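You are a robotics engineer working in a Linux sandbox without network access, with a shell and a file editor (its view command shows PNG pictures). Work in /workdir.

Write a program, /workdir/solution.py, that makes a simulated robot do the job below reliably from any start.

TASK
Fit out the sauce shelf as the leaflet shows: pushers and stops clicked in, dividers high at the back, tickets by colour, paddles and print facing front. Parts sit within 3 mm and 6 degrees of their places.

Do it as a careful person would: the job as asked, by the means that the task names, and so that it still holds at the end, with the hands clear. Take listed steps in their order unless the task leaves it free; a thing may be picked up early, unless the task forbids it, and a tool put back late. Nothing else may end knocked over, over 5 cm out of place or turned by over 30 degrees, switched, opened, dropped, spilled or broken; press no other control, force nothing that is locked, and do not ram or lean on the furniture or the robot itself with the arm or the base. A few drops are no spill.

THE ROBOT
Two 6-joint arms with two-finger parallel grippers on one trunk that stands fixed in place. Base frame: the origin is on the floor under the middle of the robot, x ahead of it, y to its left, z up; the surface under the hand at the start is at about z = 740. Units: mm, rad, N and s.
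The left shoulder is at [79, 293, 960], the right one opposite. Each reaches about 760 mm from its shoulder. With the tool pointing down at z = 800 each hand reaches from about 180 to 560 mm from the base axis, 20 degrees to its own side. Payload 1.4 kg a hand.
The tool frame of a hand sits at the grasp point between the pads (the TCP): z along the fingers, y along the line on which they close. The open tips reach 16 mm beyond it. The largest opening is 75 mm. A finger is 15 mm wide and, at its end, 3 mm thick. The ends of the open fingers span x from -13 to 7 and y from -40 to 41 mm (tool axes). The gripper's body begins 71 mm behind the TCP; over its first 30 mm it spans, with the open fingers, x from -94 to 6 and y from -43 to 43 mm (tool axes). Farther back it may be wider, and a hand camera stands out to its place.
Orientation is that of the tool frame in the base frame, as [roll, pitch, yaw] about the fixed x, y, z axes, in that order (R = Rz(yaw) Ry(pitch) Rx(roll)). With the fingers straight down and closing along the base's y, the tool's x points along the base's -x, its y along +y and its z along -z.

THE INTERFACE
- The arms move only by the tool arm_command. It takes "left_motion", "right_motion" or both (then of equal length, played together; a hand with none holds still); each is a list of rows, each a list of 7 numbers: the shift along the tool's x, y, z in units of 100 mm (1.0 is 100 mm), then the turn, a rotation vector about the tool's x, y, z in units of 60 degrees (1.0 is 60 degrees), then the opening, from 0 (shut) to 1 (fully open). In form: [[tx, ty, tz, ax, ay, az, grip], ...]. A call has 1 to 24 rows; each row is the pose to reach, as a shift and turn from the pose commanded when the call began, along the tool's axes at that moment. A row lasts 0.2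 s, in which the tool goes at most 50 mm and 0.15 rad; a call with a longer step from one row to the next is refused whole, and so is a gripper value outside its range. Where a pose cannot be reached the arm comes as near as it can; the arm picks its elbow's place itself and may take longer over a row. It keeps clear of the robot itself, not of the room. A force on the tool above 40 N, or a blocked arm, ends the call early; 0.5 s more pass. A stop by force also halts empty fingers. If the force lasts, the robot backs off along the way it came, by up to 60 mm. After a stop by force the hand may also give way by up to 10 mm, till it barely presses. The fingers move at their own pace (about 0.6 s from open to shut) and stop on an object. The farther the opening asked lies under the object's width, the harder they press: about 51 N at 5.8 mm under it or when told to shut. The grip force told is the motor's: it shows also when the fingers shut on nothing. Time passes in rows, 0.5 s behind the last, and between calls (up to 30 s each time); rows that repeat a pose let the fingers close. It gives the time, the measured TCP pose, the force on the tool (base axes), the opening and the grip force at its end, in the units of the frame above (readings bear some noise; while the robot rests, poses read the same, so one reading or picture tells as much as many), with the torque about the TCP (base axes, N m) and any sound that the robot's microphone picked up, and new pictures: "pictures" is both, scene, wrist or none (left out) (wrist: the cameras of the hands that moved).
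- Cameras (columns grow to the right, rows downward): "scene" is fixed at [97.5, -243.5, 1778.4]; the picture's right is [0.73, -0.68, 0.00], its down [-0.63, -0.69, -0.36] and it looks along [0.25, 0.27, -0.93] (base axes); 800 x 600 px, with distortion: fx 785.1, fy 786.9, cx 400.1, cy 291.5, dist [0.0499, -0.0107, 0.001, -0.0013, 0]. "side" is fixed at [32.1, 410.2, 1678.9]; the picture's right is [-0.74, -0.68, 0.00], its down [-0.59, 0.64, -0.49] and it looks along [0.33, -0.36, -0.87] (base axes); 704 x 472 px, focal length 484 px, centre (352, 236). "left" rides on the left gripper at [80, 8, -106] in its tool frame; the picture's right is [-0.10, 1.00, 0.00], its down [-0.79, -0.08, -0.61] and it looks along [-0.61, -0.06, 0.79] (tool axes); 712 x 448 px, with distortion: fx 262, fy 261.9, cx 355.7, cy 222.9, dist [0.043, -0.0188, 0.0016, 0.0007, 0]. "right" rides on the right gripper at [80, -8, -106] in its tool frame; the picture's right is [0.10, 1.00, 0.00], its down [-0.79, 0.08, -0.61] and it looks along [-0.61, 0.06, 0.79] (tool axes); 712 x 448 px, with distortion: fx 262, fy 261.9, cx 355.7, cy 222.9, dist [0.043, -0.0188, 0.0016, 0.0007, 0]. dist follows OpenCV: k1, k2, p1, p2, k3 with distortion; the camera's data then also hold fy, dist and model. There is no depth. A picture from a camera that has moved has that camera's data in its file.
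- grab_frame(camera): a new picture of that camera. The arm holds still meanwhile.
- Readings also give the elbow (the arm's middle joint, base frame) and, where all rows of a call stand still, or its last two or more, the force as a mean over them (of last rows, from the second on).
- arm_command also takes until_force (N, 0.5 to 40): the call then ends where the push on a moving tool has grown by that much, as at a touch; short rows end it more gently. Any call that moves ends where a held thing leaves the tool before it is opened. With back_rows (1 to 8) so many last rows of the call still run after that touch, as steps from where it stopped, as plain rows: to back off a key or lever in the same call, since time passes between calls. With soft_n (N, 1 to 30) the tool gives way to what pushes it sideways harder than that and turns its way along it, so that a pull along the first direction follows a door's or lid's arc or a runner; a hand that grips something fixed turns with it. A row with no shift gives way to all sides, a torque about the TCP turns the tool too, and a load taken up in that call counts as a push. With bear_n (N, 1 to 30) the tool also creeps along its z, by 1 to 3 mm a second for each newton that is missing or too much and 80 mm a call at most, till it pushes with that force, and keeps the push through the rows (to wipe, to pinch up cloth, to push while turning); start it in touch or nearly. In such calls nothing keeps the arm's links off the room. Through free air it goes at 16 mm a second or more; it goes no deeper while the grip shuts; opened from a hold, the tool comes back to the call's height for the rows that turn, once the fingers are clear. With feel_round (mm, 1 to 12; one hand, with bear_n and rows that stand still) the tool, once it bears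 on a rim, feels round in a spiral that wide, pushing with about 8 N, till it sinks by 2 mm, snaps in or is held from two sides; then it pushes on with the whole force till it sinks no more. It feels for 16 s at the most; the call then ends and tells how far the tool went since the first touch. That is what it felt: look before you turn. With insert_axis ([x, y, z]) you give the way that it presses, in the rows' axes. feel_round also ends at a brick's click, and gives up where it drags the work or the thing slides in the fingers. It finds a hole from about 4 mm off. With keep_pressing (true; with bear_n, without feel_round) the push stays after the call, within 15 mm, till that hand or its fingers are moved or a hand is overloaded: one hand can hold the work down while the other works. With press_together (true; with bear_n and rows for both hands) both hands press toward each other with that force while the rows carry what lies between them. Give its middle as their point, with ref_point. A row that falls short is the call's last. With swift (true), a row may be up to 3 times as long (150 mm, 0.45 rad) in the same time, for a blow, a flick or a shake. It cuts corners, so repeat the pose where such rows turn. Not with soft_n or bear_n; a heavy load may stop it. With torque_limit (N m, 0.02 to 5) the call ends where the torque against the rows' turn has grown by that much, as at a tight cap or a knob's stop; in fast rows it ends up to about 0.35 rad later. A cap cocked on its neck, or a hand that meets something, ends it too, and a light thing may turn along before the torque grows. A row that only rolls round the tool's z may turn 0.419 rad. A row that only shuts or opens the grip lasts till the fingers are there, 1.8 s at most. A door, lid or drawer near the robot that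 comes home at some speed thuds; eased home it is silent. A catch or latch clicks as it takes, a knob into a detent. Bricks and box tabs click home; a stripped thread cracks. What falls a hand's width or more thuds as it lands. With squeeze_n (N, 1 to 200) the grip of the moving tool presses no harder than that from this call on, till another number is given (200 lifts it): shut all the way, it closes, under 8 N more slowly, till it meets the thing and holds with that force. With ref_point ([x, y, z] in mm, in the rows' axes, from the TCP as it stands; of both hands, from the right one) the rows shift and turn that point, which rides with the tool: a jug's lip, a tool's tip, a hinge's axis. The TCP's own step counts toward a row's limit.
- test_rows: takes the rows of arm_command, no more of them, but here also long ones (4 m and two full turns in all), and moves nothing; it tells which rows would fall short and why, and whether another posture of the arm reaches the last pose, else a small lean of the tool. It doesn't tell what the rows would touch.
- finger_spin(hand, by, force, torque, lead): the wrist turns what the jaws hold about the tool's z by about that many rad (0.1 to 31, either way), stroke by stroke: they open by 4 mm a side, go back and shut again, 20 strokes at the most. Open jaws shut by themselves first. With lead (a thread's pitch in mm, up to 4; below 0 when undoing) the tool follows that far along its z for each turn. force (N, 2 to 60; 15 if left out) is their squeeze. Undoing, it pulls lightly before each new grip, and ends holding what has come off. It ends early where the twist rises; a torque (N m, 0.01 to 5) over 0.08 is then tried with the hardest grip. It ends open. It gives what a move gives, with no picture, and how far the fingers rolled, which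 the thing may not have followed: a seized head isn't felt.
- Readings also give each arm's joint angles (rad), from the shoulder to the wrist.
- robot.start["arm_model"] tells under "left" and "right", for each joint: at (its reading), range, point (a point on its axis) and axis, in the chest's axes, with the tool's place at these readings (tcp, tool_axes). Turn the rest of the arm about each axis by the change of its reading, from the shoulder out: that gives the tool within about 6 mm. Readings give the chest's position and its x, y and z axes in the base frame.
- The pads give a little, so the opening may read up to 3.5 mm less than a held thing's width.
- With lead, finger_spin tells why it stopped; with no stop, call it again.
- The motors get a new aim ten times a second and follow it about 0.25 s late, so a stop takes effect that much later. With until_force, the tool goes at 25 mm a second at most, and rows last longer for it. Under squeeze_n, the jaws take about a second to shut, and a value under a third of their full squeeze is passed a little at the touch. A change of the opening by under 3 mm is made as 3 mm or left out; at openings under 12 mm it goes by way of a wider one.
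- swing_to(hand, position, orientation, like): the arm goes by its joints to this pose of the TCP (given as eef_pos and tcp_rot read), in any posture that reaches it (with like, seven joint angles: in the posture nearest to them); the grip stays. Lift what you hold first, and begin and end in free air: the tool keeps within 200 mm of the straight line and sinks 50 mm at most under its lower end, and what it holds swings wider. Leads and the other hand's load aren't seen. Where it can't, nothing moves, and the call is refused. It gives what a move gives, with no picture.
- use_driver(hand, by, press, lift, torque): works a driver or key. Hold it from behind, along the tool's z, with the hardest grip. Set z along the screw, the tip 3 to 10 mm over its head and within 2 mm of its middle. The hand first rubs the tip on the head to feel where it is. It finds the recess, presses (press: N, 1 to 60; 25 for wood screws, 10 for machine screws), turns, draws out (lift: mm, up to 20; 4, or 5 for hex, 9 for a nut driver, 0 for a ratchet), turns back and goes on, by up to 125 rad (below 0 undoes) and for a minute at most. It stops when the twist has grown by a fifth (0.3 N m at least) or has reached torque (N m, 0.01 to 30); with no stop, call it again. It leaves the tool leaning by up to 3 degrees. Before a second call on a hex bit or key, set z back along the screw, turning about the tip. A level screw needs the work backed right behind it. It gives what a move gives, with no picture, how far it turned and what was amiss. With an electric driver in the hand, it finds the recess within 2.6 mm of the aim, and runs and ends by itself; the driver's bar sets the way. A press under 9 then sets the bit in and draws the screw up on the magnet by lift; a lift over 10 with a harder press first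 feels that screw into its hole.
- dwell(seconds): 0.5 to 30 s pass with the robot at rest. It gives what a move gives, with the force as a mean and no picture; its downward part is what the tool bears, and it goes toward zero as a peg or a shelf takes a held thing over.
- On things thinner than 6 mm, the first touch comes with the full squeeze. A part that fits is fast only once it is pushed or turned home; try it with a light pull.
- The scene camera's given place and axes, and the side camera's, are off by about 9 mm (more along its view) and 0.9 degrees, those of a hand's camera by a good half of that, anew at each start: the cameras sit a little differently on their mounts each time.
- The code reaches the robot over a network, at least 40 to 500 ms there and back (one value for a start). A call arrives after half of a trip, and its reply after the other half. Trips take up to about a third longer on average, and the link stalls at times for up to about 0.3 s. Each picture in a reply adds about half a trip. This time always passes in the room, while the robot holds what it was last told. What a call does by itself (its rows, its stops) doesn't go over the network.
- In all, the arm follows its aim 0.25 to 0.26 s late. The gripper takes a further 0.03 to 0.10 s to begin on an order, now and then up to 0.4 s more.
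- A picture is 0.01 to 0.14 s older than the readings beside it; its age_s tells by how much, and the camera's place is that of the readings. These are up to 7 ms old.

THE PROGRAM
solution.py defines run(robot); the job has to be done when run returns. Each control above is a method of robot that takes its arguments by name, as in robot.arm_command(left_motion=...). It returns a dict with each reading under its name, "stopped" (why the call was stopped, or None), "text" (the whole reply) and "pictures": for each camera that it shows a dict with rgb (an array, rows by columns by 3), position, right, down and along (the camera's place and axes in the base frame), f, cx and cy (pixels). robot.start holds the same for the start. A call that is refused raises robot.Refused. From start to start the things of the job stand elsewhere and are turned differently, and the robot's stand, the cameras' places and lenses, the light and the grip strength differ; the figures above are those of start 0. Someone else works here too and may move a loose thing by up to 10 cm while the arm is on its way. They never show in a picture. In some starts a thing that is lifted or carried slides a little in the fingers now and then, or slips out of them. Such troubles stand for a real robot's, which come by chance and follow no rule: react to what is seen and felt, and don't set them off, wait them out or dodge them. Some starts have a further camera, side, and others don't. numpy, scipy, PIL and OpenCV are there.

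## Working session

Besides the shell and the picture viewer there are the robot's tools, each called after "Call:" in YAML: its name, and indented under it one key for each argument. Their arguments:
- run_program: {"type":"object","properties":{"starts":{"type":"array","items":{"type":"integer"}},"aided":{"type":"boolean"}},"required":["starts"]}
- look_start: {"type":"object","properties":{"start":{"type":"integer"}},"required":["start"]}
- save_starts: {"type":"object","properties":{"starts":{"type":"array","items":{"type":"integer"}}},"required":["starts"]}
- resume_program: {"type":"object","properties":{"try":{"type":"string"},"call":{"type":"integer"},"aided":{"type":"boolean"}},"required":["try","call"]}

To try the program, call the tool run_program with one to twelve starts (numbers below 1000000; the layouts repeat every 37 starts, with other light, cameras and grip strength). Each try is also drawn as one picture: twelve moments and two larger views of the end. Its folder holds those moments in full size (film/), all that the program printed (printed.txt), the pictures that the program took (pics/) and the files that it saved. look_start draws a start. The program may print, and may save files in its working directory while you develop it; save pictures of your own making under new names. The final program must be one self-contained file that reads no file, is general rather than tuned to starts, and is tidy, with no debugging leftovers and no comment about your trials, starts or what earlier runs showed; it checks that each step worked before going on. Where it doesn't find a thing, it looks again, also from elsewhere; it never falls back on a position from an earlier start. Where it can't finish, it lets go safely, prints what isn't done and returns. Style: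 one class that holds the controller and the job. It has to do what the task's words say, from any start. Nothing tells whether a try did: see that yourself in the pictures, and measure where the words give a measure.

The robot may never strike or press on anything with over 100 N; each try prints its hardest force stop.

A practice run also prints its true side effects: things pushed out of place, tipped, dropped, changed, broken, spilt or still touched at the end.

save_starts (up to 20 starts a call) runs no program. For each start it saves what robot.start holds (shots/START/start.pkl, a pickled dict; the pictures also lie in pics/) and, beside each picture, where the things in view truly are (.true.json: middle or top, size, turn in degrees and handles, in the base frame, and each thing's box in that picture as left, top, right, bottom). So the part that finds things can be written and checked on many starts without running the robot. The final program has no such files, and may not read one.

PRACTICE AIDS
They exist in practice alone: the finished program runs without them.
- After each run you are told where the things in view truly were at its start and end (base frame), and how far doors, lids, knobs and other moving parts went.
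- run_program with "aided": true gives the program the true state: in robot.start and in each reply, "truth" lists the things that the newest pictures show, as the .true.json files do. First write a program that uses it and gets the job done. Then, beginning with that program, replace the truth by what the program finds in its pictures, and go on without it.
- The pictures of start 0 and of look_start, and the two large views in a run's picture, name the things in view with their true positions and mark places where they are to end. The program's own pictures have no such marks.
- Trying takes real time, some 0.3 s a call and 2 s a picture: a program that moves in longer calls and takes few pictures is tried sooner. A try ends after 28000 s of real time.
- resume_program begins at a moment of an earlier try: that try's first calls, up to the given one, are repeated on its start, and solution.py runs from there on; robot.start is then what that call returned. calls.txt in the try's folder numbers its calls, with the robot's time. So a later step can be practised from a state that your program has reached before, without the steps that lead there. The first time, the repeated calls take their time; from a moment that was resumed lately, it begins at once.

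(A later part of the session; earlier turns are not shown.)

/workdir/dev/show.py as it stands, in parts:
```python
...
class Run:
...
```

Call:
run_program:
  starts: [7405,7410,7411,7412,7416,7429,7406,7426,7421,7404,7432,7408]

```text
start 7405: the program ran to its end; ended at 1071 s after 672 calls; force stops 0; side effects: none; picture: runs/064_start7405/film.png
truly, at the start (base frame, mm): lane divider middle [550.0, 231.0, 775.0], turned -90.0 degrees; lane divider middle [550.0, 273.0, 775.0], turned -90.0 degrees; lane divider middle [550.0, 315.0, 775.0], turned -90.0 degrees; lane divider middle [550.0, 357.0, 775.0], turned -90.0 degrees; marinara ticket middle [615.0, -333.0, 758.0], turned -90.0 degrees; pesto ticket middle [675.0, -333.0, 758.0], turned -90.0 degrees; alfredo ticket middle [555.0, -333.0, 758.0], turned -90.0 degrees; header sign middle [550.0, 403.0, 800.0], turned 0.0 degrees; pusher middle [414.0, -197.0, 769.0], turned -105.0 degrees; front stop middle [555.0, -237.0, 766.0], turned -90.0 degrees; pusher middle [485.0, -198.0, 769.0], turned -72.0 degrees; front stop middle [615.0, -237.0, 766.0], turned -90.0 degrees; pusher middle [488.0, -335.0, 769.0], turned -91.0 degrees; front stop middle [675.0, -237.0, 766.0], turned -90.0 degrees; sealed dip cup middle [435.0, 548.0, 760.0], turned -90.0 degrees; brown pizza box left front ear middle [404.0, 698.0, 741.0], turned to 0.0 degrees (shut 90.0, open 0.0)
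truly, at the end (base frame, mm): lane divider middle [554.0, -123.0, 785.0], turned -90.0 degrees; lane divider middle [554.0, -35.0, 785.0], turned -90.0 degrees; lane divider middle [553.0, 53.0, 785.0], turned -89.0 degrees; lane divider middle [552.0, 141.0, 785.0], turned -89.0 degrees; marinara ticket middle [447.0, 96.0, 768.0], turned -90.0 degrees; pesto ticket middle [447.0, 8.0, 768.0], turned -90.0 degrees; alfredo ticket middle [448.0, -80.0, 768.0], turned -90.0 degrees; header sign middle [654.0, 9.0, 810.0], turned -90.0 degrees; pusher middle [599.0, 9.0, 783.0], turned -90.0 degrees; front stop middle [474.0, 96.0, 776.0], turned -90.0 degrees; pusher middle [599.0, 97.0, 783.0], turned -90.0 degrees; front stop middle [475.0, 8.0, 776.0], turned -90.0 degrees; pusher middle [600.0, -79.0, 783.0], turned -90.0 degrees; front stop middle [475.0, -80.0, 776.0], turned -90.0 degrees; sealed dip cup middle [435.0, 548.0, 760.0], turned -90.0 degrees; brown pizza box left front ear middle [404.0, 698.0, 741.0], turned to 0.0 degrees (shut 90.0, open 0.0)
truly, parts that move: brown pizza box left front ear turns from 90 (shut) to 0 (open) degrees: 0 at the start, 0 to 0 on the way, 0 at the end
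calls 672 robot t 1071.2 real 1085 in calls 911

start 7410: the program ran to its end; ended at 1314 s after 735 calls; force stops 0; side effects: none; picture: runs/064_start7410/film.png
truly, at the start (base frame, mm): lane divider middle [550.0, 231.0, 775.0], turned -90.0 degrees; lane divider middle [550.0, 273.0, 775.0], turned -90.0 degrees; lane divider middle [550.0, 315.0, 775.0], turned -90.0 degrees; lane divider middle [550.0, 357.0, 775.0], turned -90.0 degrees; marinara ticket middle [615.0, -333.0, 758.0], turned -90.0 degrees; pesto ticket middle [675.0, -333.0, 758.0], turned -90.0 degrees; alfredo ticket middle [555.0, -333.0, 758.0], turned -90.0 degrees; header sign middle [550.0, 403.0, 800.0], turned 0.0 degrees; pusher middle [453.0, -185.0, 769.0], turned -93.0 degrees; front stop middle [555.0, -237.0, 766.0], turned -90.0 degrees; pusher middle [476.0, -284.0, 769.0], turned -107.0 degrees; front stop middle [615.0, -237.0, 766.0], turned -90.0 degrees; pusher middle [471.0, -389.0, 769.0], turned -71.0 degrees; front stop middle [675.0, -237.0, 766.0], turned -90.0 degrees; sealed dip cup middle [435.0, 548.0, 760.0], turned -90.0 degrees; brown pizza box left front ear middle [404.0, 698.0, 741.0], turned to 0.0 degrees (shut 90.0, open 0.0)
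truly, at the end (base frame, mm): lane divider middle [557.0, -120.0, 785.0], turned -89.0 degrees; lane divider middle [556.0, -32.0, 785.0], turned -89.0 degrees; lane divider middle [554.0, 56.0, 785.0], turned -89.0 degrees; lane divider middle [553.0, 144.0, 785.0], turned -89.0 degrees; marinara ticket middle [448.0, 98.0, 768.0], turned -89.0 degrees; pesto ticket middle [449.0, 10.0, 768.0], turned -89.0 degrees; alfredo ticket middle [450.0, -77.0, 768.0], turned -89.0 degrees; header sign middle [656.0, 13.0, 810.0], turned -89.0 degrees; pusher middle [600.0, 100.0, 783.0], turned -89.0 degrees; front stop middle [475.0, 99.0, 776.0], turned -90.0 degrees; pusher middle [601.0, 12.0, 783.0], turned -90.0 degrees; front stop middle [477.0, 11.0, 776.0], turned -90.0 degrees; pusher middle [602.0, -76.0, 783.0], turned -89.0 degrees; front stop middle [478.0, -77.0, 776.0], turned -89.0 degrees; sealed dip cup middle [435.0, 548.0, 760.0], turned -90.0 degrees; brown pizza box left front ear middle [404.0, 698.0, 741.0], turned to 0.0 degrees (shut 90.0, open 0.0)
truly, parts that move: brown pizza box left front ear turns from 90 (shut) to 0 (open) degrees: 0 at the start, 0 to 0 on the way, 0 at the end
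Mishap: a ticket doesn't sit right
calls 735 robot t 1314.1 real 1233 in calls 1060

start 7411: the program ran to its end; ended at 1215 s after 800 calls; force stops 0; side effects: none; picture: runs/064_start7411/film.png
truly, at the start (base frame, mm): lane divider middle [550.0, 131.0, 775.0], turned -90.0 degrees; lane divider middle [550.0, 173.0, 775.0], turned -90.0 degrees; lane divider middle [550.0, 215.0, 775.0], turned -90.0 degrees; lane divider middle [550.0, 257.0, 775.0], turned -90.0 degrees; marinara ticket middle [615.0, -433.0, 758.0], turned -90.0 degrees; pesto ticket middle [675.0, -433.0, 758.0], turned -90.0 degrees; alfredo ticket middle [555.0, -433.0, 758.0], turned -90.0 degrees; header sign middle [550.0, 303.0, 800.0], turned 0.0 degrees; pusher middle [474.0, -315.0, 769.0], turned -75.0 degrees; front stop middle [555.0, -337.0, 766.0], turned -90.0 degrees; pusher middle [418.0, -397.0, 769.0], turned -123.0 degrees; front stop middle [615.0, -337.0, 766.0], turned -90.0 degrees; pusher middle [476.0, -479.0, 769.0], turned -85.0 degrees; front stop middle [675.0, -337.0, 766.0], turned -90.0 degrees; sealed dip cup middle [435.0, 448.0, 760.0], turned -90.0 degrees; brown pizza box left front ear middle [404.0, 598.0, 741.0], turned to 0.0 degrees (shut 90.0, open 0.0)
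truly, at the end (base frame, mm): lane divider middle [548.0, -225.0, 785.0], turned -92.0 degrees; lane divider middle [550.0, -136.0, 785.0], turned -91.0 degrees; lane divider middle [551.0, -49.0, 785.0], turned -91.0 degrees; lane divider middle [553.0, 39.0, 785.0], turned -91.0 degrees; marinara ticket middle [446.0, -3.0, 768.0], turned -91.0 degrees; pesto ticket middle [444.0, -91.0, 768.0], turned -91.0 degrees; alfredo ticket middle [443.0, -178.0, 768.0], turned -91.0 degrees; header sign middle [651.0, -94.0, 810.0], turned -91.0 degrees; pusher middle [598.0, -6.0, 783.0], turned -91.0 degrees; front stop middle [474.0, -3.0, 776.0], turned -92.0 degrees; pusher middle [596.0, -94.0, 783.0], turned -91.0 degrees; front stop middle [472.0, -91.0, 776.0], turned -91.0 degrees; pusher middle [595.0, -182.0, 783.0], turned -91.0 degrees; front stop middle [470.0, -179.0, 776.0], turned -91.0 degrees; sealed dip cup middle [435.0, 448.0, 760.0], turned -90.0 degrees; brown pizza box left front ear middle [404.0, 598.0, 741.0], turned to 0.0 degrees (shut 90.0, open 0.0)
truly, parts that move: brown pizza box left front ear turns from 90 (shut) to 0 (open) degrees: 0 at the start, 0 to 0 on the way, 0 at the end
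Mishap: a ticket doesn't sit right
calls 800 robot t 1214.5 real 1235 in calls 1044

start 7412: the program ran to its end; ended at 1163 s after 832 calls; force stops 0; side effects: none; picture: runs/064_start7412/film.png
truly, at the start (base frame, mm): lane divider middle [550.0, 231.0, 775.0], turned -90.0 degrees; lane divider middle [550.0, 273.0, 775.0], turned -90.0 degrees; lane divider middle [550.0, 315.0, 775.0], turned -90.0 degrees; lane divider middle [550.0, 357.0, 775.0], turned -90.0 degrees; marinara ticket middle [615.0, -333.0, 758.0], turned -90.0 degrees; pesto ticket middle [675.0, -333.0, 758.0], turned -90.0 degrees; alfredo ticket middle [555.0, -333.0, 758.0], turned -90.0 degrees; header sign middle [550.0, 403.0, 800.0], turned 0.0 degrees; pusher middle [408.0, -203.0, 769.0], turned -89.0 degrees; front stop middle [555.0, -237.0, 766.0], turned -90.0 degrees; pusher middle [461.0, -287.0, 759.0], turned 44.0 degrees; front stop middle [615.0, -237.0, 766.0], turned -90.0 degrees; pusher middle [413.0, -380.0, 769.0], turned -95.0 degrees; front stop middle [675.0, -237.0, 766.0], turned -90.0 degrees; sealed dip cup middle [435.0, 548.0, 760.0], turned -90.0 degrees; brown pizza box left front ear middle [404.0, 698.0, 741.0], turned to 0.0 degrees (shut 90.0, open 0.0)
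truly, at the end (base frame, mm): lane divider middle [561.0, -119.0, 785.0], turned -87.0 degrees; lane divider middle [557.0, -31.0, 785.0], turned -87.0 degrees; lane divider middle [552.0, 56.0, 785.0], turned -87.0 degrees; lane divider middle [548.0, 144.0, 785.0], turned -87.0 degrees; marinara ticket middle [444.0, 94.0, 768.0], turned -87.0 degrees; pesto ticket middle [449.0, 7.0, 768.0], turned -87.0 degrees; alfredo ticket middle [453.0, -81.0, 768.0], turned -87.0 degrees; header sign middle [655.0, 18.0, 810.0], turned -87.0 degrees; pusher middle [596.0, 103.0, 783.0], turned -87.0 degrees; front stop middle [471.0, 96.0, 776.0], turned -87.0 degrees; pusher middle [605.0, -73.0, 783.0], turned -87.0 degrees; front stop middle [476.0, 8.0, 776.0], turned -87.0 degrees; pusher middle [600.0, 15.0, 783.0], turned -88.0 degrees; front stop middle [481.0, -80.0, 776.0], turned -87.0 degrees; sealed dip cup middle [435.0, 548.0, 760.0], turned -90.0 degrees; brown pizza box left front ear middle [404.0, 698.0, 741.0], turned to 0.0 degrees (shut 90.0, open 0.0)
truly, parts that move: brown pizza box left front ear turns from 90 (shut) to 0 (open) degrees: 0 at the start, 0 to 0 on the way, 0 at the end
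Mishap: a ticket doesn't sit right
calls 832 robot t 1163.2 real 1208 in calls 1019

start 7416: the program ran to its end; ended at 1117 s after 759 calls; force stops 0; side effects: none; picture: runs/064_start7416/film.png
truly, at the start (base frame, mm): lane divider middle [550.0, 181.0, 775.0], turned -90.0 degrees; lane divider middle [550.0, 223.0, 775.0], turned -90.0 degrees; lane divider middle [550.0, 265.0, 775.0], turned -90.0 degrees; lane divider middle [550.0, 307.0, 775.0], turned -90.0 degrees; marinara ticket middle [615.0, -383.0, 758.0], turned -90.0 degrees; pesto ticket middle [675.0, -383.0, 758.0], turned -90.0 degrees; alfredo ticket middle [555.0, -383.0, 758.0], turned -90.0 degrees; header sign middle [550.0, 353.0, 800.0], turned 0.0 degrees; pusher middle [496.0, -258.0, 769.0], turned -86.0 degrees; front stop middle [555.0, -287.0, 766.0], turned -90.0 degrees; pusher middle [396.0, -279.0, 769.0], turned -84.0 degrees; front stop middle [615.0, -287.0, 766.0], turned -90.0 degrees; pusher middle [453.0, -382.0, 759.0], turned 28.0 degrees; front stop middle [675.0, -287.0, 766.0], turned -90.0 degrees; sealed dip cup middle [435.0, 498.0, 760.0], turned -90.0 degrees; brown pizza box left front ear middle [404.0, 648.0, 741.0], turned to 0.0 degrees (shut 90.0, open 0.0)
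truly, at the end (base frame, mm): lane divider middle [552.0, -170.0, 785.0], turned -89.0 degrees; lane divider middle [551.0, -82.0, 785.0], turned -89.0 degrees; lane divider middle [550.0, 6.0, 785.0], turned -89.0 degrees; lane divider middle [549.0, 93.0, 785.0], turned -89.0 degrees; marinara ticket middle [444.0, 48.0, 768.0], turned -89.0 degrees; pesto ticket middle [445.0, -40.0, 768.0], turned -89.0 degrees; alfredo ticket middle [446.0, -127.0, 768.0], turned -89.0 degrees; header sign middle [652.0, -37.0, 810.0], turned -89.0 degrees; pusher middle [596.0, 50.0, 783.0], turned -90.0 degrees; front stop middle [471.0, 49.0, 776.0], turned -90.0 degrees; pusher middle [597.0, -38.0, 783.0], turned -89.0 degrees; front stop middle [472.0, -39.0, 776.0], turned -89.0 degrees; pusher middle [598.0, -126.0, 783.0], turned -89.0 degrees; front stop middle [473.0, -127.0, 776.0], turned -89.0 degrees; sealed dip cup middle [435.0, 498.0, 760.0], turned -90.0 degrees; brown pizza box left front ear middle [404.0, 648.0, 741.0], turned to 0.0 degrees (shut 90.0, open 0.0)
truly, parts that move: brown pizza box left front ear turns from 90 (shut) to 0 (open) degrees: 0 at the start, 0 to 0 on the way, 0 at the end
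calls 759 robot t 1116.9 real 1133 in calls 951

start 7429: the program ran to its end; ended at 1125 s after 812 calls; force stops 0; side effects: none; picture: runs/064_start7429/film.png
truly, at the start (base frame, mm): lane divider middle [550.0, 231.0, 775.0], turned -90.0 degrees; lane divider middle [550.0, 273.0, 775.0], turned -90.0 degrees; lane divider middle [550.0, 315.0, 775.0], turned -90.0 degrees; lane divider middle [550.0, 357.0, 775.0], turned -90.0 degrees; marinara ticket middle [615.0, -333.0, 758.0], turned -90.0 degrees; pesto ticket middle [675.0, -333.0, 758.0], turned -90.0 degrees; alfredo ticket middle [555.0, -333.0, 758.0], turned -90.0 degrees; header sign middle [550.0, 403.0, 800.0], turned 0.0 degrees; pusher middle [418.0, -218.0, 759.0], turned 24.0 degrees; front stop middle [555.0, -237.0, 766.0], turned -90.0 degrees; pusher middle [427.0, -302.0, 759.0], turned -11.0 degrees; front stop middle [615.0, -237.0, 766.0], turned -90.0 degrees; pusher middle [457.0, -379.0, 759.0], turned -105.0 degrees; front stop middle [675.0, -237.0, 766.0], turned -90.0 degrees; sealed dip cup middle [435.0, 548.0, 760.0], turned -90.0 degrees; brown pizza box left front ear middle [404.0, 698.0, 741.0], turned to 0.0 degrees (shut 90.0, open 0.0)
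truly, at the end (base frame, mm): lane divider middle [553.0, -122.0, 785.0], turned -90.0 degrees; lane divider middle [552.0, -34.0, 785.0], turned -90.0 degrees; lane divider middle [552.0, 53.0, 785.0], turned -90.0 degrees; lane divider middle [552.0, 141.0, 785.0], turned -90.0 degrees; marinara ticket middle [446.0, 97.0, 768.0], turned -90.0 degrees; pesto ticket middle [448.0, 9.0, 768.0], turned -90.0 degrees; alfredo ticket middle [447.0, -78.0, 768.0], turned -90.0 degrees; header sign middle [653.0, 10.0, 810.0], turned -90.0 degrees; pusher middle [599.0, -78.0, 783.0], turned -90.0 degrees; front stop middle [474.0, 98.0, 776.0], turned -90.0 degrees; pusher middle [598.0, 98.0, 783.0], turned -90.0 degrees; front stop middle [474.0, 10.0, 776.0], turned -90.0 degrees; pusher middle [598.0, 10.0, 783.0], turned -93.0 degrees; front stop middle [474.0, -78.0, 776.0], turned -90.0 degrees; sealed dip cup middle [435.0, 548.0, 760.0], turned -90.0 degrees; brown pizza box left front ear middle [404.0, 698.0, 741.0], turned to 0.0 degrees (shut 90.0, open 0.0)
truly, parts that move: brown pizza box left front ear turns from 90 (shut) to 0 (open) degrees: 0 at the start, 0 to 0 on the way, 0 at the end
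calls 812 robot t 1125.3 real 1140 in calls 957

start 7406: the program ran to its end; ended at 907 s after 647 calls; force stops 0; side effects: none; picture: runs/064_start7406/film.png
truly, at the start (base frame, mm): lane divider middle [400.0, 231.0, 775.0], turned -90.0 degrees; lane divider middle [400.0, 273.0, 775.0], turned -90.0 degrees; lane divider middle [400.0, 315.0, 775.0], turned -90.0 degrees; lane divider middle [400.0, 357.0, 775.0], turned -90.0 degrees; marinara ticket middle [465.0, -333.0, 758.0], turned -90.0 degrees; pesto ticket middle [525.0, -333.0, 758.0], turned -90.0 degrees; alfredo ticket middle [405.0, -333.0, 758.0], turned -90.0 degrees; header sign middle [400.0, 403.0, 800.0], turned 0.0 degrees; pusher middle [330.0, -209.0, 769.0], turned -90.0 degrees; front stop middle [405.0, -237.0, 766.0], turned -90.0 degrees; pusher middle [241.0, -276.0, 769.0], turned -105.0 degrees; front stop middle [465.0, -237.0, 766.0], turned -90.0 degrees; pusher middle [248.0, -380.0, 769.0], turned -110.0 degrees; front stop middle [525.0, -237.0, 766.0], turned -90.0 degrees; sauce shelf middle [410.0, 10.0, 752.0], turned -90.0 degrees; sauce shelf leaflet middle [690.0, -46.0, 873.0], turned -88.0 degrees
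truly, at the end (base frame, mm): lane divider middle [446.0, -122.0, 785.0], turned -90.0 degrees; lane divider middle [447.0, -34.0, 785.0], turned -90.0 degrees; lane divider middle [447.0, 54.0, 785.0], turned -90.0 degrees; lane divider middle [447.0, 142.0, 785.0], turned -90.0 degrees; marinara ticket middle [341.0, 98.0, 768.0], turned -91.0 degrees; pesto ticket middle [341.0, 10.0, 768.0], turned -90.0 degrees; alfredo ticket middle [340.0, -78.0, 768.0], turned -90.0 degrees; header sign middle [548.0, 10.0, 810.0], turned -90.0 degrees; pusher middle [493.0, 98.0, 783.0], turned -90.0 degrees; front stop middle [368.0, 10.0, 776.0], turned -90.0 degrees; pusher middle [493.0, 10.0, 783.0], turned -90.0 degrees; front stop middle [368.0, 98.0, 776.0], turned -91.0 degrees; pusher middle [492.0, -78.0, 783.0], turned -90.0 degrees; front stop middle [368.0, -78.0, 776.0], turned -90.0 degrees; sealed dip cup middle [285.0, 548.0, 760.0], turned -90.0 degrees; frozen spinach stromboli middle [425.0, 548.0, 756.0], turned -93.0 degrees
calls 647 robot t 906.8 real 893 in calls 729

start 7426: the program ran to its end; ended at 2458 s after 864 calls; force stops 0; side effects: none; picture: runs/064_start7426/film.png
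truly, at the start (base frame, mm): lane divider middle [500.0, 181.0, 775.0], turned -90.0 degrees; lane divider middle [500.0, 223.0, 775.0], turned -90.0 degrees; lane divider middle [500.0, 265.0, 775.0], turned -90.0 degrees; lane divider middle [500.0, 307.0, 775.0], turned -90.0 degrees; marinara ticket middle [565.0, -383.0, 758.0], turned -90.0 degrees; pesto ticket middle [625.0, -383.0, 758.0], turned -90.0 degrees; alfredo ticket middle [505.0, -383.0, 758.0], turned -90.0 degrees; header sign middle [500.0, 353.0, 800.0], turned 0.0 degrees; pusher middle [343.0, -255.0, 769.0], turned -62.0 degrees; front stop middle [505.0, -287.0, 766.0], turned -90.0 degrees; pusher middle [432.0, -275.0, 769.0], turned -118.0 degrees; front stop middle [565.0, -287.0, 766.0], turned -90.0 degrees; pusher middle [357.0, -401.0, 769.0], turned -75.0 degrees; front stop middle [625.0, -287.0, 766.0], turned -90.0 degrees; sealed dip cup middle [385.0, 498.0, 760.0], turned -90.0 degrees; frozen spinach stromboli middle [525.0, 498.0, 756.0], turned -93.0 degrees
truly, at the end (base frame, mm): lane divider middle [500.0, 181.0, 775.0], turned -90.0 degrees; lane divider middle [500.0, 223.0, 775.0], turned -90.0 degrees; lane divider middle [500.0, 265.0, 775.0], turned -90.0 degrees; lane divider middle [500.0, 307.0, 775.0], turned -90.0 degrees; marinara ticket middle [565.0, -383.0, 758.0], turned -90.0 degrees; pesto ticket middle [625.0, -383.0, 758.0], turned -90.0 degrees; alfredo ticket middle [505.0, -383.0, 758.0], turned -90.0 degrees; header sign middle [500.0, 353.0, 800.0], turned 0.0 degrees; pusher middle [549.0, 47.0, 783.0], turned -92.0 degrees; front stop middle [505.0, -287.0, 766.0], turned -90.0 degrees; pusher middle [417.0, -212.0, 772.0], turned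 -173.0 degrees; front stop middle [565.0, -287.0, 766.0], turned -90.0 degrees; pusher middle [547.0, -41.0, 783.0], turned -91.0 degrees; front stop middle [625.0, -287.0, 766.0], turned -90.0 degrees; sealed dip cup middle [385.0, 498.0, 760.0], turned -90.0 degrees; brown pizza box left front ear middle [354.0, 648.0, 741.0], turned to 0.0 degrees (shut 90.0, open 0.0)
truly, parts that move: brown pizza box left front ear turns from 90 (shut) to 0 (open) degrees: 0 at the start, 0 to 0 on the way, 0 at the end
Mishap: the right arm stopped short (stopped in row 2 (right hand): the held thing left the tool; the commanded pose is now the measured one)
Mishap: a pusher is nowhere to be seen
Mishap: there is no pusher that a hand can bring to its place
Mishap: a pusher is nowhere to be seen
Mishap: there is no pusher that a hand can bring to its place
Mishap: a pusher is nowhere to be seen
Mishap: there is no pusher that a hand can bring to its place
Mishap: a pusher is nowhere to be seen
Mishap: there is no pusher that a hand can bring to its place
Mishap: a pusher is nowhere to be seen
Mishap: there is no pusher that a hand can bring to its place
Mishap: a pusher is nowhere to be seen
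Mishap: there is no pusher that a hand can bring to its place
Mishap: a pusher is nowhere to be seen
Mishap: there is no pusher that a hand can bring to its place
Mishap: a pusher is nowhere to be seen
Not fitted: pusher, stop, stop, stop, divider, divider, divider, divider, ticket, ticket, ticket, header
Fitted, but not passed by a last inspection: pusher, pusher
calls 864 robot t 2457.8 real 2259 in calls 1104

start 7421: the program ran to its end; ended at 1096 s after 698 calls; force stops 0; side effects: none; picture: runs/064_start7421/film.png
truly, at the start (base frame, mm): lane divider middle [500.0, 281.0, 775.0], turned -90.0 degrees; lane divider middle [500.0, 323.0, 775.0], turned -90.0 degrees; lane divider middle [500.0, 365.0, 775.0], turned -90.0 degrees; lane divider middle [500.0, 407.0, 775.0], turned -90.0 degrees; marinara ticket middle [565.0, -283.0, 758.0], turned -90.0 degrees; pesto ticket middle [625.0, -283.0, 758.0], turned -90.0 degrees; alfredo ticket middle [505.0, -283.0, 758.0], turned -90.0 degrees; header sign middle [500.0, 453.0, 800.0], turned 0.0 degrees; pusher middle [361.0, -161.0, 759.0], turned 112.0 degrees; front stop middle [505.0, -187.0, 766.0], turned -90.0 degrees; pusher middle [387.0, -253.0, 769.0], turned -89.0 degrees; front stop middle [565.0, -187.0, 766.0], turned -90.0 degrees; pusher middle [420.0, -346.0, 769.0], turned -85.0 degrees; front stop middle [625.0, -187.0, 766.0], turned -90.0 degrees; sauce shelf middle [510.0, 60.0, 752.0], turned -90.0 degrees; punch carrier middle [545.0, -685.0, 751.0], turned -90.0 degrees
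truly, at the end (base frame, mm): lane divider middle [510.0, -71.0, 785.0], turned -88.0 degrees; lane divider middle [507.0, 17.0, 785.0], turned -88.0 degrees; lane divider middle [505.0, 105.0, 785.0], turned -88.0 degrees; lane divider middle [502.0, 193.0, 785.0], turned -88.0 degrees; marinara ticket middle [397.0, 146.0, 768.0], turned -88.0 degrees; pesto ticket middle [400.0, 58.0, 768.0], turned -88.0 degrees; alfredo ticket middle [403.0, -30.0, 768.0], turned -88.0 degrees; header sign middle [607.0, 65.0, 810.0], turned -88.0 degrees; pusher middle [555.0, -25.0, 783.0], turned -88.0 degrees; front stop middle [425.0, 147.0, 776.0], turned -88.0 degrees; pusher middle [549.0, 151.0, 783.0], turned -88.0 degrees; front stop middle [427.0, 59.0, 776.0], turned -88.0 degrees; pusher middle [552.0, 63.0, 783.0], turned -88.0 degrees; front stop middle [430.0, -29.0, 776.0], turned -88.0 degrees; sealed dip cup middle [385.0, 598.0, 760.0], turned -90.0 degrees; brown pizza box left front ear middle [354.0, 748.0, 741.0], turned to 0.0 degrees (shut 90.0, open 0.0)
truly, parts that move: brown pizza box left front ear turns from 90 (shut) to 0 (open) degrees: 0 at the start, 0 to 0 on the way, 0 at the end
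calls 698 robot t 1095.8 real 1018 in calls 856

start 7404: the program ran to its end; ended at 1376 s after 891 calls; force stops 0; side effects: none; picture: runs/064_start7404/film.png
truly, at the start (base frame, mm): lane divider middle [500.0, 181.0, 775.0], turned -90.0 degrees; lane divider middle [500.0, 223.0, 775.0], turned -90.0 degrees; lane divider middle [500.0, 265.0, 775.0], turned -90.0 degrees; lane divider middle [500.0, 307.0, 775.0], turned -90.0 degrees; marinara ticket middle [565.0, -383.0, 758.0], turned -90.0 degrees; pesto ticket middle [625.0, -383.0, 758.0], turned -90.0 degrees; alfredo ticket middle [505.0, -383.0, 758.0], turned -90.0 degrees; header sign middle [500.0, 353.0, 800.0], turned 0.0 degrees; pusher middle [352.0, -209.0, 769.0], turned -75.0 degrees; front stop middle [505.0, -287.0, 766.0], turned -90.0 degrees; pusher middle [357.0, -345.0, 759.0], turned 34.0 degrees; front stop middle [565.0, -287.0, 766.0], turned -90.0 degrees; pusher middle [427.0, -435.0, 759.0], turned 82.0 degrees; front stop middle [625.0, -287.0, 766.0], turned -90.0 degrees; sealed dip cup middle [385.0, 498.0, 760.0], turned -90.0 degrees; frozen spinach stromboli middle [525.0, 498.0, 756.0], turned -93.0 degrees
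truly, at the end (base frame, mm): lane divider middle [503.0, -172.0, 785.0], turned -91.0 degrees; lane divider middle [503.0, -84.0, 785.0], turned -90.0 degrees; lane divider middle [504.0, 4.0, 785.0], turned -90.0 degrees; lane divider middle [504.0, 92.0, 785.0], turned -90.0 degrees; marinara ticket middle [398.0, 49.0, 768.0], turned -90.0 degrees; pesto ticket middle [397.0, -39.0, 768.0], turned -90.0 degrees; alfredo ticket middle [397.0, -127.0, 768.0], turned -90.0 degrees; header sign middle [604.0, -40.0, 810.0], turned -90.0 degrees; pusher middle [550.0, 48.0, 783.0], turned -91.0 degrees; front stop middle [426.0, 48.0, 776.0], turned -91.0 degrees; pusher middle [549.0, -128.0, 783.0], turned -91.0 degrees; front stop middle [425.0, -40.0, 776.0], turned -90.0 degrees; pusher middle [549.0, -40.0, 783.0], turned -90.0 degrees; front stop middle [424.0, -128.0, 776.0], turned -91.0 degrees; sealed dip cup middle [385.0, 498.0, 760.0], turned -90.0 degrees; brown pizza box left front ear middle [354.0, 648.0, 741.0], turned to 0.0 degrees (shut 90.0, open 0.0)
truly, parts that move: brown pizza box left front ear turns from 90 (shut) to 0 (open) degrees: 0 at the start, 0 to 0 on the way, 0 at the end
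Mishap: the right arm stopped short (stopped in row 2 (right hand): the held thing left the tool; the commanded pose is now the measured one)
Mishap: a ticket doesn't sit right
calls 891 robot t 1375.9 real 1285 in calls 1083

start 7432: the program ran to its end; ended at 1094 s after 665 calls; force stops 0; side effects: none; picture: runs/064_start7432/film.png
truly, at the start (base frame, mm): lane divider middle [500.0, 231.0, 775.0], turned -90.0 degrees; lane divider middle [500.0, 273.0, 775.0], turned -90.0 degrees; lane divider middle [500.0, 315.0, 775.0], turned -90.0 degrees; lane divider middle [500.0, 357.0, 775.0], turned -90.0 degrees; marinara ticket middle [565.0, -333.0, 758.0], turned -90.0 degrees; pesto ticket middle [625.0, -333.0, 758.0], turned -90.0 degrees; alfredo ticket middle [505.0, -333.0, 758.0], turned -90.0 degrees; header sign middle [500.0, 403.0, 800.0], turned 0.0 degrees; pusher middle [394.0, -218.0, 769.0], turned -97.0 degrees; front stop middle [505.0, -237.0, 766.0], turned -90.0 degrees; pusher middle [412.0, -298.0, 769.0], turned -82.0 degrees; front stop middle [565.0, -237.0, 766.0], turned -90.0 degrees; pusher middle [337.0, -325.0, 769.0], turned -96.0 degrees; front stop middle [625.0, -237.0, 766.0], turned -90.0 degrees; sealed dip cup middle [385.0, 548.0, 760.0], turned -90.0 degrees; frozen spinach stromboli middle [525.0, 548.0, 756.0], turned -93.0 degrees
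truly, at the end (base frame, mm): lane divider middle [502.0, -121.0, 785.0], turned -89.0 degrees; lane divider middle [501.0, -33.0, 785.0], turned -89.0 degrees; lane divider middle [500.0, 55.0, 785.0], turned -89.0 degrees; lane divider middle [499.0, 142.0, 785.0], turned -89.0 degrees; marinara ticket middle [393.0, 97.0, 768.0], turned -89.0 degrees; pesto ticket middle [394.0, 9.0, 768.0], turned -89.0 degrees; alfredo ticket middle [395.0, -79.0, 768.0], turned -89.0 degrees; header sign middle [601.0, 12.0, 810.0], turned -89.0 degrees; pusher middle [545.0, 99.0, 783.0], turned -89.0 degrees; front stop middle [421.0, 97.0, 776.0], turned -90.0 degrees; pusher middle [546.0, 11.0, 783.0], turned -90.0 degrees; front stop middle [422.0, 9.0, 776.0], turned -90.0 degrees; pusher middle [547.0, -77.0, 783.0], turned -89.0 degrees; front stop middle [423.0, -79.0, 776.0], turned -89.0 degrees; sealed dip cup middle [385.0, 548.0, 760.0], turned -90.0 degrees; brown pizza box left front ear middle [354.0, 698.0, 741.0], turned to 0.0 degrees (shut 90.0, open 0.0)
truly, parts that move: brown pizza box left front ear turns from 90 (shut) to 0 (open) degrees: 0 at the start, 0 to 0 on the way, 0 at the end
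Mishap: a ticket doesn't sit right
calls 665 robot t 1094.0 real 1039 in calls 865

start 7408: the program ran to its end; ended at 898 s after 651 calls; force stops 0; side effects: none; picture: runs/064_start7408/film.png
truly, at the start (base frame, mm): lane divider middle [400.0, 131.0, 775.0], turned -90.0 degrees; lane divider middle [400.0, 173.0, 775.0], turned -90.0 degrees; lane divider middle [400.0, 215.0, 775.0], turned -90.0 degrees; lane divider middle [400.0, 257.0, 775.0], turned -90.0 degrees; marinara ticket middle [465.0, -433.0, 758.0], turned -90.0 degrees; pesto ticket middle [525.0, -433.0, 758.0], turned -90.0 degrees; alfredo ticket middle [405.0, -433.0, 758.0], turned -90.0 degrees; header sign middle [400.0, 303.0, 800.0], turned 0.0 degrees; pusher middle [242.0, -247.0, 769.0], turned -69.0 degrees; front stop middle [405.0, -337.0, 766.0], turned -90.0 degrees; pusher middle [271.0, -371.0, 769.0], turned -101.0 degrees; front stop middle [465.0, -337.0, 766.0], turned -90.0 degrees; pusher middle [347.0, -456.0, 769.0], turned -76.0 degrees; front stop middle [525.0, -337.0, 766.0], turned -90.0 degrees; sauce shelf middle [410.0, -90.0, 752.0], turned -90.0 degrees; sauce shelf leaflet middle [678.0, -25.0, 873.0], turned -94.0 degrees
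truly, at the end (base frame, mm): lane divider middle [447.0, -221.0, 785.0], turned -90.0 degrees; lane divider middle [446.0, -134.0, 785.0], turned -90.0 degrees; lane divider middle [446.0, -46.0, 785.0], turned -90.0 degrees; lane divider middle [445.0, 43.0, 785.0], turned -90.0 degrees; marinara ticket middle [340.0, -3.0, 768.0], turned -90.0 degrees; pesto ticket middle [340.0, -90.0, 768.0], turned -90.0 degrees; alfredo ticket middle [341.0, -179.0, 768.0], turned -90.0 degrees; header sign middle [547.0, -88.0, 810.0], turned -90.0 degrees; pusher middle [493.0, -177.0, 783.0], turned -90.0 degrees; front stop middle [367.0, -2.0, 776.0], turned -90.0 degrees; pusher middle [492.0, -89.0, 783.0], turned -90.0 degrees; front stop middle [368.0, -90.0, 776.0], turned -90.0 degrees; pusher middle [492.0, -1.0, 783.0], turned -90.0 degrees; front stop middle [368.0, -178.0, 776.0], turned -90.0 degrees; sealed dip cup middle [285.0, 448.0, 760.0], turned -90.0 degrees; brown pizza box left front ear middle [254.0, 598.0, 741.0], turned to 0.0 degrees (shut 90.0, open 0.0)
truly, parts that move: brown pizza box left front ear turns from 90 (shut) to 0 (open) degrees: 0 at the start, 0 to 0 on the way, 0 at the end
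calls 651 robot t 897.7 real 918 in calls 749
```

```bash
cd /workdir && export OMP_NUM_THREADS=1 && rm -rf tmp/keep/060_start3706; cp -r runs/064_start7426 runs/064_start7410 runs/064_start7411 runs/064_start7412 runs/064_start7404 runs/064_start7432 tmp/keep/; du -sh tmp/keep; grep -E "MISHAP|MARK|move|try" runs/064_start7426/log.txt | head -60 | cut -c1-170
```

```text
755M	tmp/keep
[0] MARK 0
[4]    try shelf0 [523.9 -36.  740. ] [0. 0. 1.] 0.81 1.00
[6]    try rack0 [ 570. -332.  740.] [0. 0. 1.] 0.73 1.00
[8]    try rack1 [518. 271. 740.] [0. 0. 1.] 0.72 1.00
[37]    try pusher0 [ 435.76 -271.33  740.  ] [0. 0. 1.] 0.81 0.99
[37]    try pusher0 [ 430.67 -271.76  740.  ] [0. 0. 1.] 0.63 0.72
[37]    try pusher0 [ 433.33 -268.24  740.  ] [0. 0. 1.] 0.62 0.65
[37]    try pusher0 [ 433.33 -271.76  740.  ] [0. 0. 1.] 0.61 0.95
[46]    try pusher0 [ 433.15 -272.07  740.  ] [0. 0. 1.] 0.83 0.95
[46]    try pusher0 [ 412.99 -266.13  762.  ] [1. 0. 0.] 0.67 0.59
[46]    try pusher1 [ 357.81 -395.02  740.  ] [0. 0. 1.] 0.70 0.91
[46]    try pusher2 [ 343.15 -253.42  740.  ] [0. 0. 1.] 0.78 0.95
[79] move pusher0 right cost 7.71 [-23.6   0.   49.1] [ 0.5   0.   -0.87] to [48. 88. 14.] [1. 0. 0.] True
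[96] MISHAP the right arm stopped short (stopped in row 2 (right hand): the held thing left the tool; the commanded pose is now the measured one)
[102] MARK 0
[120]    try pusher0 [ 422.62 -230.39  762.  ] [1. 0. 0.] 0.73 0.91
[120]    try pusher0 [ 393.38 -179.61  762.  ] [1. 0. 0.] 0.70 0.72
[120]    try pusher0 [ 381.61 -216.62  762.  ] [1. 0. 0.] 0.66 0.83
[120]    try pusher0 [ 432.39 -189.38  762.  ] [1. 0. 0.] 0.65 0.76
[129]    try pusher0 [264.33  29.69 760.78] [-0.26  0.97  0.  ] 0.52 0.55
[129]    try pusher0 [262.33 -84.31 760.78] [-0.26  0.97  0.  ] 0.45 0.66
[139]    try pusher0 [ 252.   -316.07  759.55] [-0.98 -0.   -0.18] 0.44 0.59
[139]    try pusher0 [ 252.   -253.93  759.55] [-0.98 -0.   -0.18] 0.43 0.59
[139]    try pusher0 [ 257.57 -407.24  760.78] [-0.26  0.97  0.  ] 0.46 0.61
[139]    try pusher0 [254.   -37.93 759.55] [-0.98 -0.   -0.18] 0.47 0.63
[149]    try pusher0 [ 418.62 -234.39  762.  ] [1. 0. 0.] 0.73 0.56
[149]    try pusher0 [ 418.62 -234.39  762.  ] [1. 0. 0.] 0.67 0.56
[159]    try pusher0 [268.   246.76 762.  ] [1. 0. 0.] 0.46 0.60
[169]    try pusher0 [258.   548.07 759.55] [-0.98 -0.   -0.18] 0.50 0.57
[169]    try pusher0 [266.   526.76 762.  ] [1. 0. 0.] 0.44 0.55
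[169]    try pusher0 [258.   251.93 759.55] [-0.98 -0.   -0.18] 0.44 0.55
[169]    try pusher0 [261.57 142.76 760.78] [-0.26  0.97  0.  ] 0.44 0.55
[179] MISHAP a pusher is nowhere to be seen
[185] MARK 0
[185] move pusher2 right cost 8.16 [-23.42   0.    49.62] [ 0.38  0.   -0.92] to [48. 88. 14.] [1. 0. 0.] True
[220] MARK 1
[220] move pusher1 right cost 5.59 [ 0.33  0.   38.12] [ 0.26  0.   -0.97] to [48.  0. 14.] [1. 0. 0.] True
[254] MARK 2
[254] MISHAP there is no pusher that a hand can bring to its place
[260] MARK 2
[269]    try pusher0 [ 420.4  -234.51  762.  ] [1. 0. 0.] 0.70 0.56
[269]    try pusher0 [ 407.92 -221.74  734.45] [-0.96  0.08  0.26] 0.81 0.55
[272]    try pusher0 [ 422.62 -230.39  762.  ] [1. 0. 0.] 0.72 0.83
[272]    try pusher0 [ 381.61 -216.62  762.  ] [1. 0. 0.] 0.66 0.75
[272]    try pusher0 [ 432.39 -189.38  762.  ] [1. 0. 0.] 0.65 0.75
[281]    try pusher0 [ 410.54 -230.44  762.  ] [1. 0. 0.] 0.65 0.55
[281]    try pusher0 [264.11  29.56 760.78] [-0.26  0.97  0.  ] 0.51 0.57
[281]    try pusher0 [264.11 -58.44 760.78] [-0.26  0.97  0.  ] 0.45 0.60
[281]    try pusher0 [ 262.11 -136.44  760.78] [-0.26  0.97  0.  ] 0.41 0.65
[291]    try pusher0 [ 265.28 -359.82  760.78] [-0.26 -0.97  0.  ] 0.49 0.66
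[291]    try pusher0 [ 255.57 -177.24  760.78] [-0.26  0.97  0.  ] 0.42 0.67
[291]    try pusher0 [ 254.   -131.93  759.55] [-0.98 -0.   -0.18] 0.41 0.58
[291]    try pusher0 [254.   -37.93 759.55] [-0.98 -0.   -0.18] 0.47 0.56
[291]    try pusher0 [284.07 -62.   759.55] [-0.98 -0.   -0.18] 0.42 0.63
[311]    try pusher0 [266.   246.76 762.  ] [1. 0. 0.] 0.45 0.59
[321]    try pusher0 [258.   548.07 759.55] [-0.98 -0.   -0.18] 0.49 0.57
[331] MISHAP a pusher is nowhere to be seen
[337] MARK 2
[337] MISHAP there is no pusher that a hand can bring to its place
[343] MARK 2
```

View /workdir/runs/064_start7426/film.png

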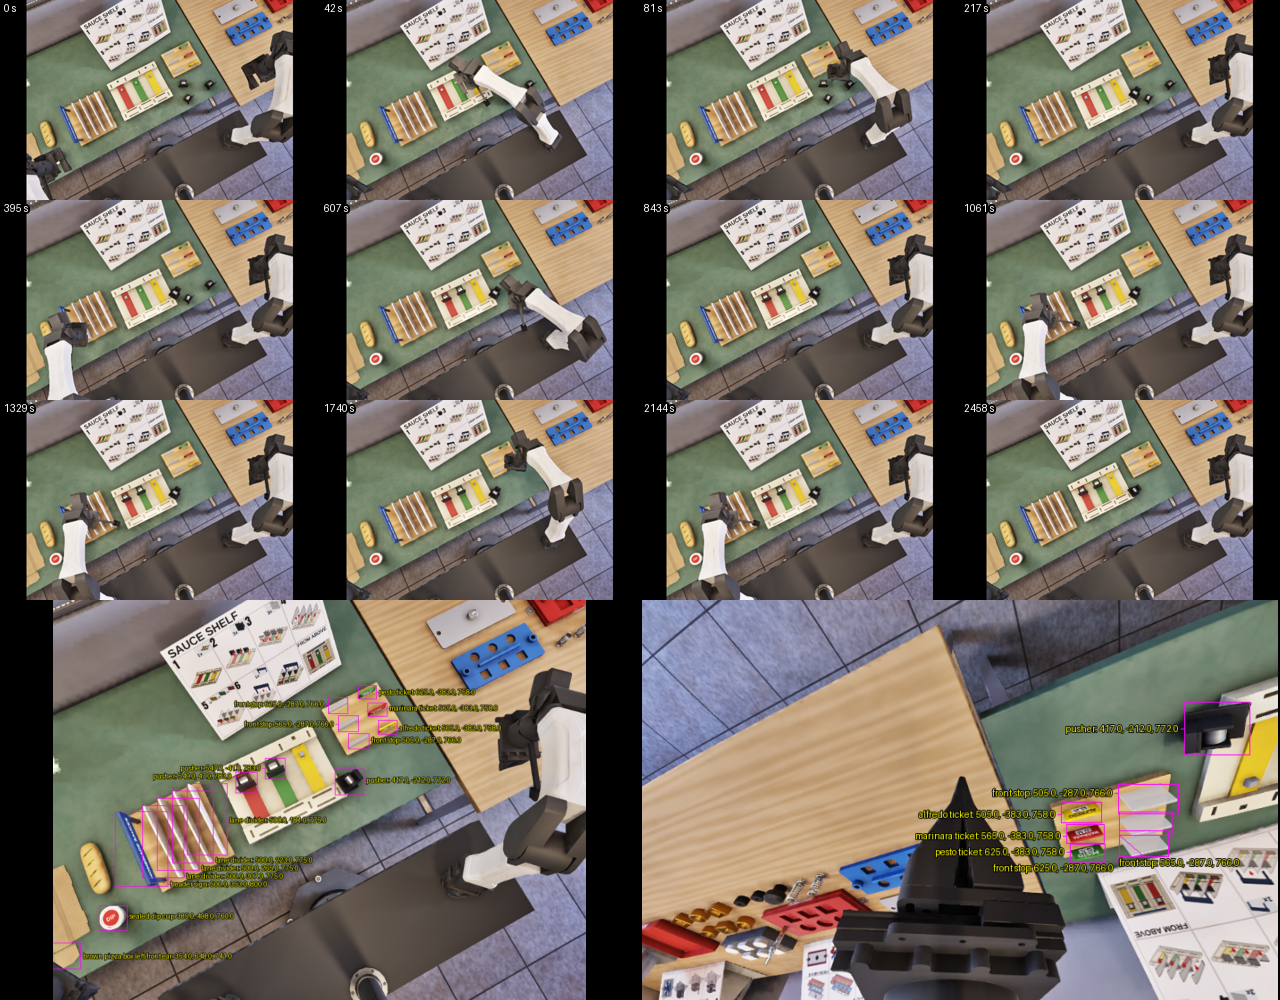

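```bash
cd /workdir && export OMP_NUM_THREADS=1 && cat dev/pics.py; sed -n 40,80p dev/show.py; awk -F'[][]' '$2>=79 && $2<=121' runs/064_start7426/log.txt | cut -c1-200; python - <<'E'
import sys; sys.path.insert(0,'dev')
from show import *
R=Run('064_start7426'); print([(k,e[2]) for k,e in R.snaps.items() if 96<k<300])
E
```

```text
"""pics.py RUN FROM COUNT [W] : contact sheet of a run's pictures -> tmp/a.png"""
import cv2,numpy as np,glob,sys
num=lambda f:int(f.split('/')[-1].split('_')[0])
fs=[f for f in sorted(glob.glob('/workdir/runs/%s*/pics/*.png'%sys.argv[1]),key=num) if num(f)>=int(sys.argv[2])][:int(sys.argv[3])]
w=int(sys.argv[4]) if sys.argv[4:] else 300; h=w*448//712; c=1200//w; im=[]
for f in fs:
    i=cv2.resize(cv2.imread(f),(w,h),interpolation=cv2.INTER_AREA); cv2.putText(i,f.split('/')[-1][:-4],(2,12),0,.45,(0,0,255),1); im.append(i)
im+=[im[0]*0]*(-len(im)%c)
cv2.imwrite('/workdir/tmp/a.png',np.vstack([np.hstack(im[i:i+c]) for i in range(0,len(im),c)]))
        if first: fits.sort(key=lambda e:not e[2].startswith(first))
        return overlay(v,[(e[3],Record(points=e[4]),e[5]) for e in fits],scale,crop if fits else None,'%d '%n+' '.join('%s:%.2f'%(e[2],e[5].mean()) for e in fits))
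if __name__=='__main__':
    R=Run(sys.argv[1]); mode=sys.argv[2]; ns=[min(R.snaps,key=lambda n:abs(n-int(a))) for a in sys.argv[3:]]
    if mode=='full': sheet([R.show(n) for n in ns],2)
    elif mode=='big': sheet([R.show(n,2) for n in ns],1)
    else: sheet([R.show(n,2.5,(470,400),mode) for n in ns],3)
[79] move pusher0 right cost 7.71 [-23.6   0.   49.1] [ 0.5   0.   -0.87] to [48. 88. 14.] [1. 0. 0.] True
[84]   fit shelf0 OK  sh 0.85 n 245 blur 2.1 chi 10 [ 2.11 -2.18  0.2   0.   -0.07 -0.18]
[84]   fit rack0 OK  sh 1.00 n 80 blur 0.5 chi 1 [ 0.    0.16 -0.37  0.06  0.04  0.02]
[84]   fit pusher0 OK  sh 0.99 n 147 blur 0.6 chi 1 [ 0.34 -0.01 -0.07  0.01  0.01 -0.  ]
[86] settle [ 1.09 -0.7  -0.65] [-0.69  2.77 -0.89 -5.32 -0.   -0.91] [-0.22 -4.9  -7.88 10.25 -1.97  2.94]
[88]   fit shelf0 OK  sh 0.93 n 255 blur 1.5 chi 3 [-0.07 -0.35  0.57  0.03 -0.06  0.04]
[88]   fit pusher0 OK  sh 1.00 n 130 blur 0.5 chi 0 [-0.04  0.05 -0.1   0.01  0.01 -0.  ]
[88] grasp pusher [ 1.37  0.29 -0.23  0.12 -0.17 -0.02]
[93]   fit shelf0 OK  sh 0.93 n 240 blur 1.4 chi 1 [ 0.21 -0.24  0.06  0.02  0.03 -0.01]
[93]   fit rack0 OK  sh 1.00 n 70 blur 0.3 chi 1 [-0.02  0.08 -0.15  0.    0.04  0.04]
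[93]   fit pusher0 OK  sh 1.00 n 104 blur 2.0 chi 1 [0.15 0.26 0.09 0.11 0.04 0.03]
[93] held pusher [ 1.68  0.21  0.07  0.11 -0.12  0.04] 51.20
[94] stopped ['t: 170.0', "right joints allow a turn about the tool's z of: [1.396, -2.793]", 'stopped in row 2 (right hand): the held thing left the tool; the commanded pose is now the measured one']
[96] MISHAP the right arm stopped short (stopped in row 2 (right hand): the held thing left the tool; the commanded pose is now the measured one)
[102] MARK 0
[107]   fit shelf0 OK  sh 0.85 n 301 blur 1.9 chi 1 [-0.5   0.16  0.35 -0.01 -0.01  0.15]
[107]   fit rack0 OK  sh 1.00 n 67 blur 0.3 chi 0 [-0.2  -0.05 -0.1   0.01  0.02 -0.02]
[107]   fit pusher0 BAD sh 0.57 n 70 blur 4.9 chi 33 [  5.32  -1.01  -6.72 -13.3   -6.66  -2.17]
[107]   fit pusher0 BAD sh 0.59 n 73 blur 8.6 chi 30 [  5.88  -1.44  -7.53 -13.11  -6.52  -2.69]
[112]   fit rack0 OK  sh 1.00 n 82 blur 1.1 chi 1 [ 0.37  0.9   0.05  0.08 -0.02  0.07]
[112]   fit shelf0 OK  sh 0.89 n 1076 blur 0.8 chi 3 [ 0.12 -0.46 -0.2  -0.03  0.05  0.02]
[112]   fit rack1 OK  sh 1.00 n 61 blur 0.2 chi 0 [ 0.06 -0.03 -0.09  0.   -0.   -0.01]
[112]   fit pusher0 BAD sh 0.24 n 63 blur 1.4 chi 2 [ 1.02 -0.19 -1.86  0.65  0.39  0.37]
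[112]   fit pusher0 BAD sh 0.29 n 62 blur 6.9 chi 19 [-10.44  23.1    8.42  -0.49  -0.98   0.94]
[117]   fit rack0 OK  sh 1.00 n 119 blur 2.1 chi 1 [ 0.79  0.92  0.37  0.1  -0.1   0.01]
[117]   fit shelf0 OK  sh 0.97 n 529 blur 0.4 chi 8 [ 0.88  0.03 -0.63 -0.11 -0.1  -0.19]
[117]   fit rack1 OK  sh 0.97 n 34 blur 0.2 chi 0 [ 0.13  0.   -0.09  0.   -0.01  0.  ]
[117]   fit pusher0 BAD sh 0.21 n 70 blur 1.7 chi 7 [-1.2   0.61  3.58 -0.97 -1.36  0.8 ]
[117]   fit pusher0 BAD sh 0.50 n 48 blur 7.1 chi 16 [-10.68   3.67   4.15   0.76  -5.63  14.7 ]
[120]    try pusher0 [ 422.62 -230.39  762.  ] [1. 0. 0.] 0.73 0.91
[120]    try pusher0 [ 393.38 -179.61  762.  ] [1. 0. 0.] 0.70 0.72
[120]    try pusher0 [ 381.61 -216.62  762.  ] [1. 0. 0.] 0.66 0.83
[120]    try pusher0 [ 432.39 -189.38  762.  ] [1. 0. 0.] 0.65 0.76
[120]   fit pusher0 OK  sh 0.91 n 75 blur 3.3 chi 0 [-0.04 -1.06 -1.5  -2.96  0.   -0.  ]
[(107, 'right'), (112, 'right'), (117, 'right'), (120, 'scene'), (123, 'right'), (126, 'right'), (129, 'right'), (133, 'right'), (136, 'right'), (139, 'right'), (143, 'right'), (146, 'right'), (149, 'right'), (153, 'right'), (156, 'right'), (159, 'right'), (163, 'left'), (166, 'left'), (169, 'left'), (173, 'left'), (176, 'left'), (179, 'left'), (190, 'right'), (194, 'right'), (199, 'right'), (204, 'right'), (220, 'right'), (225, 'right'), (231, 'right'), (236, 'right'), (241, 'right'), (254, 'right'), (263, 'right'), (266, 'right'), (269, 'right'), (272, 'scene'), (275, 'right'), (278, 'right'), (281, 'right'), (285, 'right'), (288, 'right'), (291, 'right'), (295, 'right'), (298, 'right')]
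```

```bash
cd /workdir && export OMP_NUM_THREADS=1 && python dev/show.py 064_start7426 full 107 112 117 123 126 129
```

```text
(no output)
```

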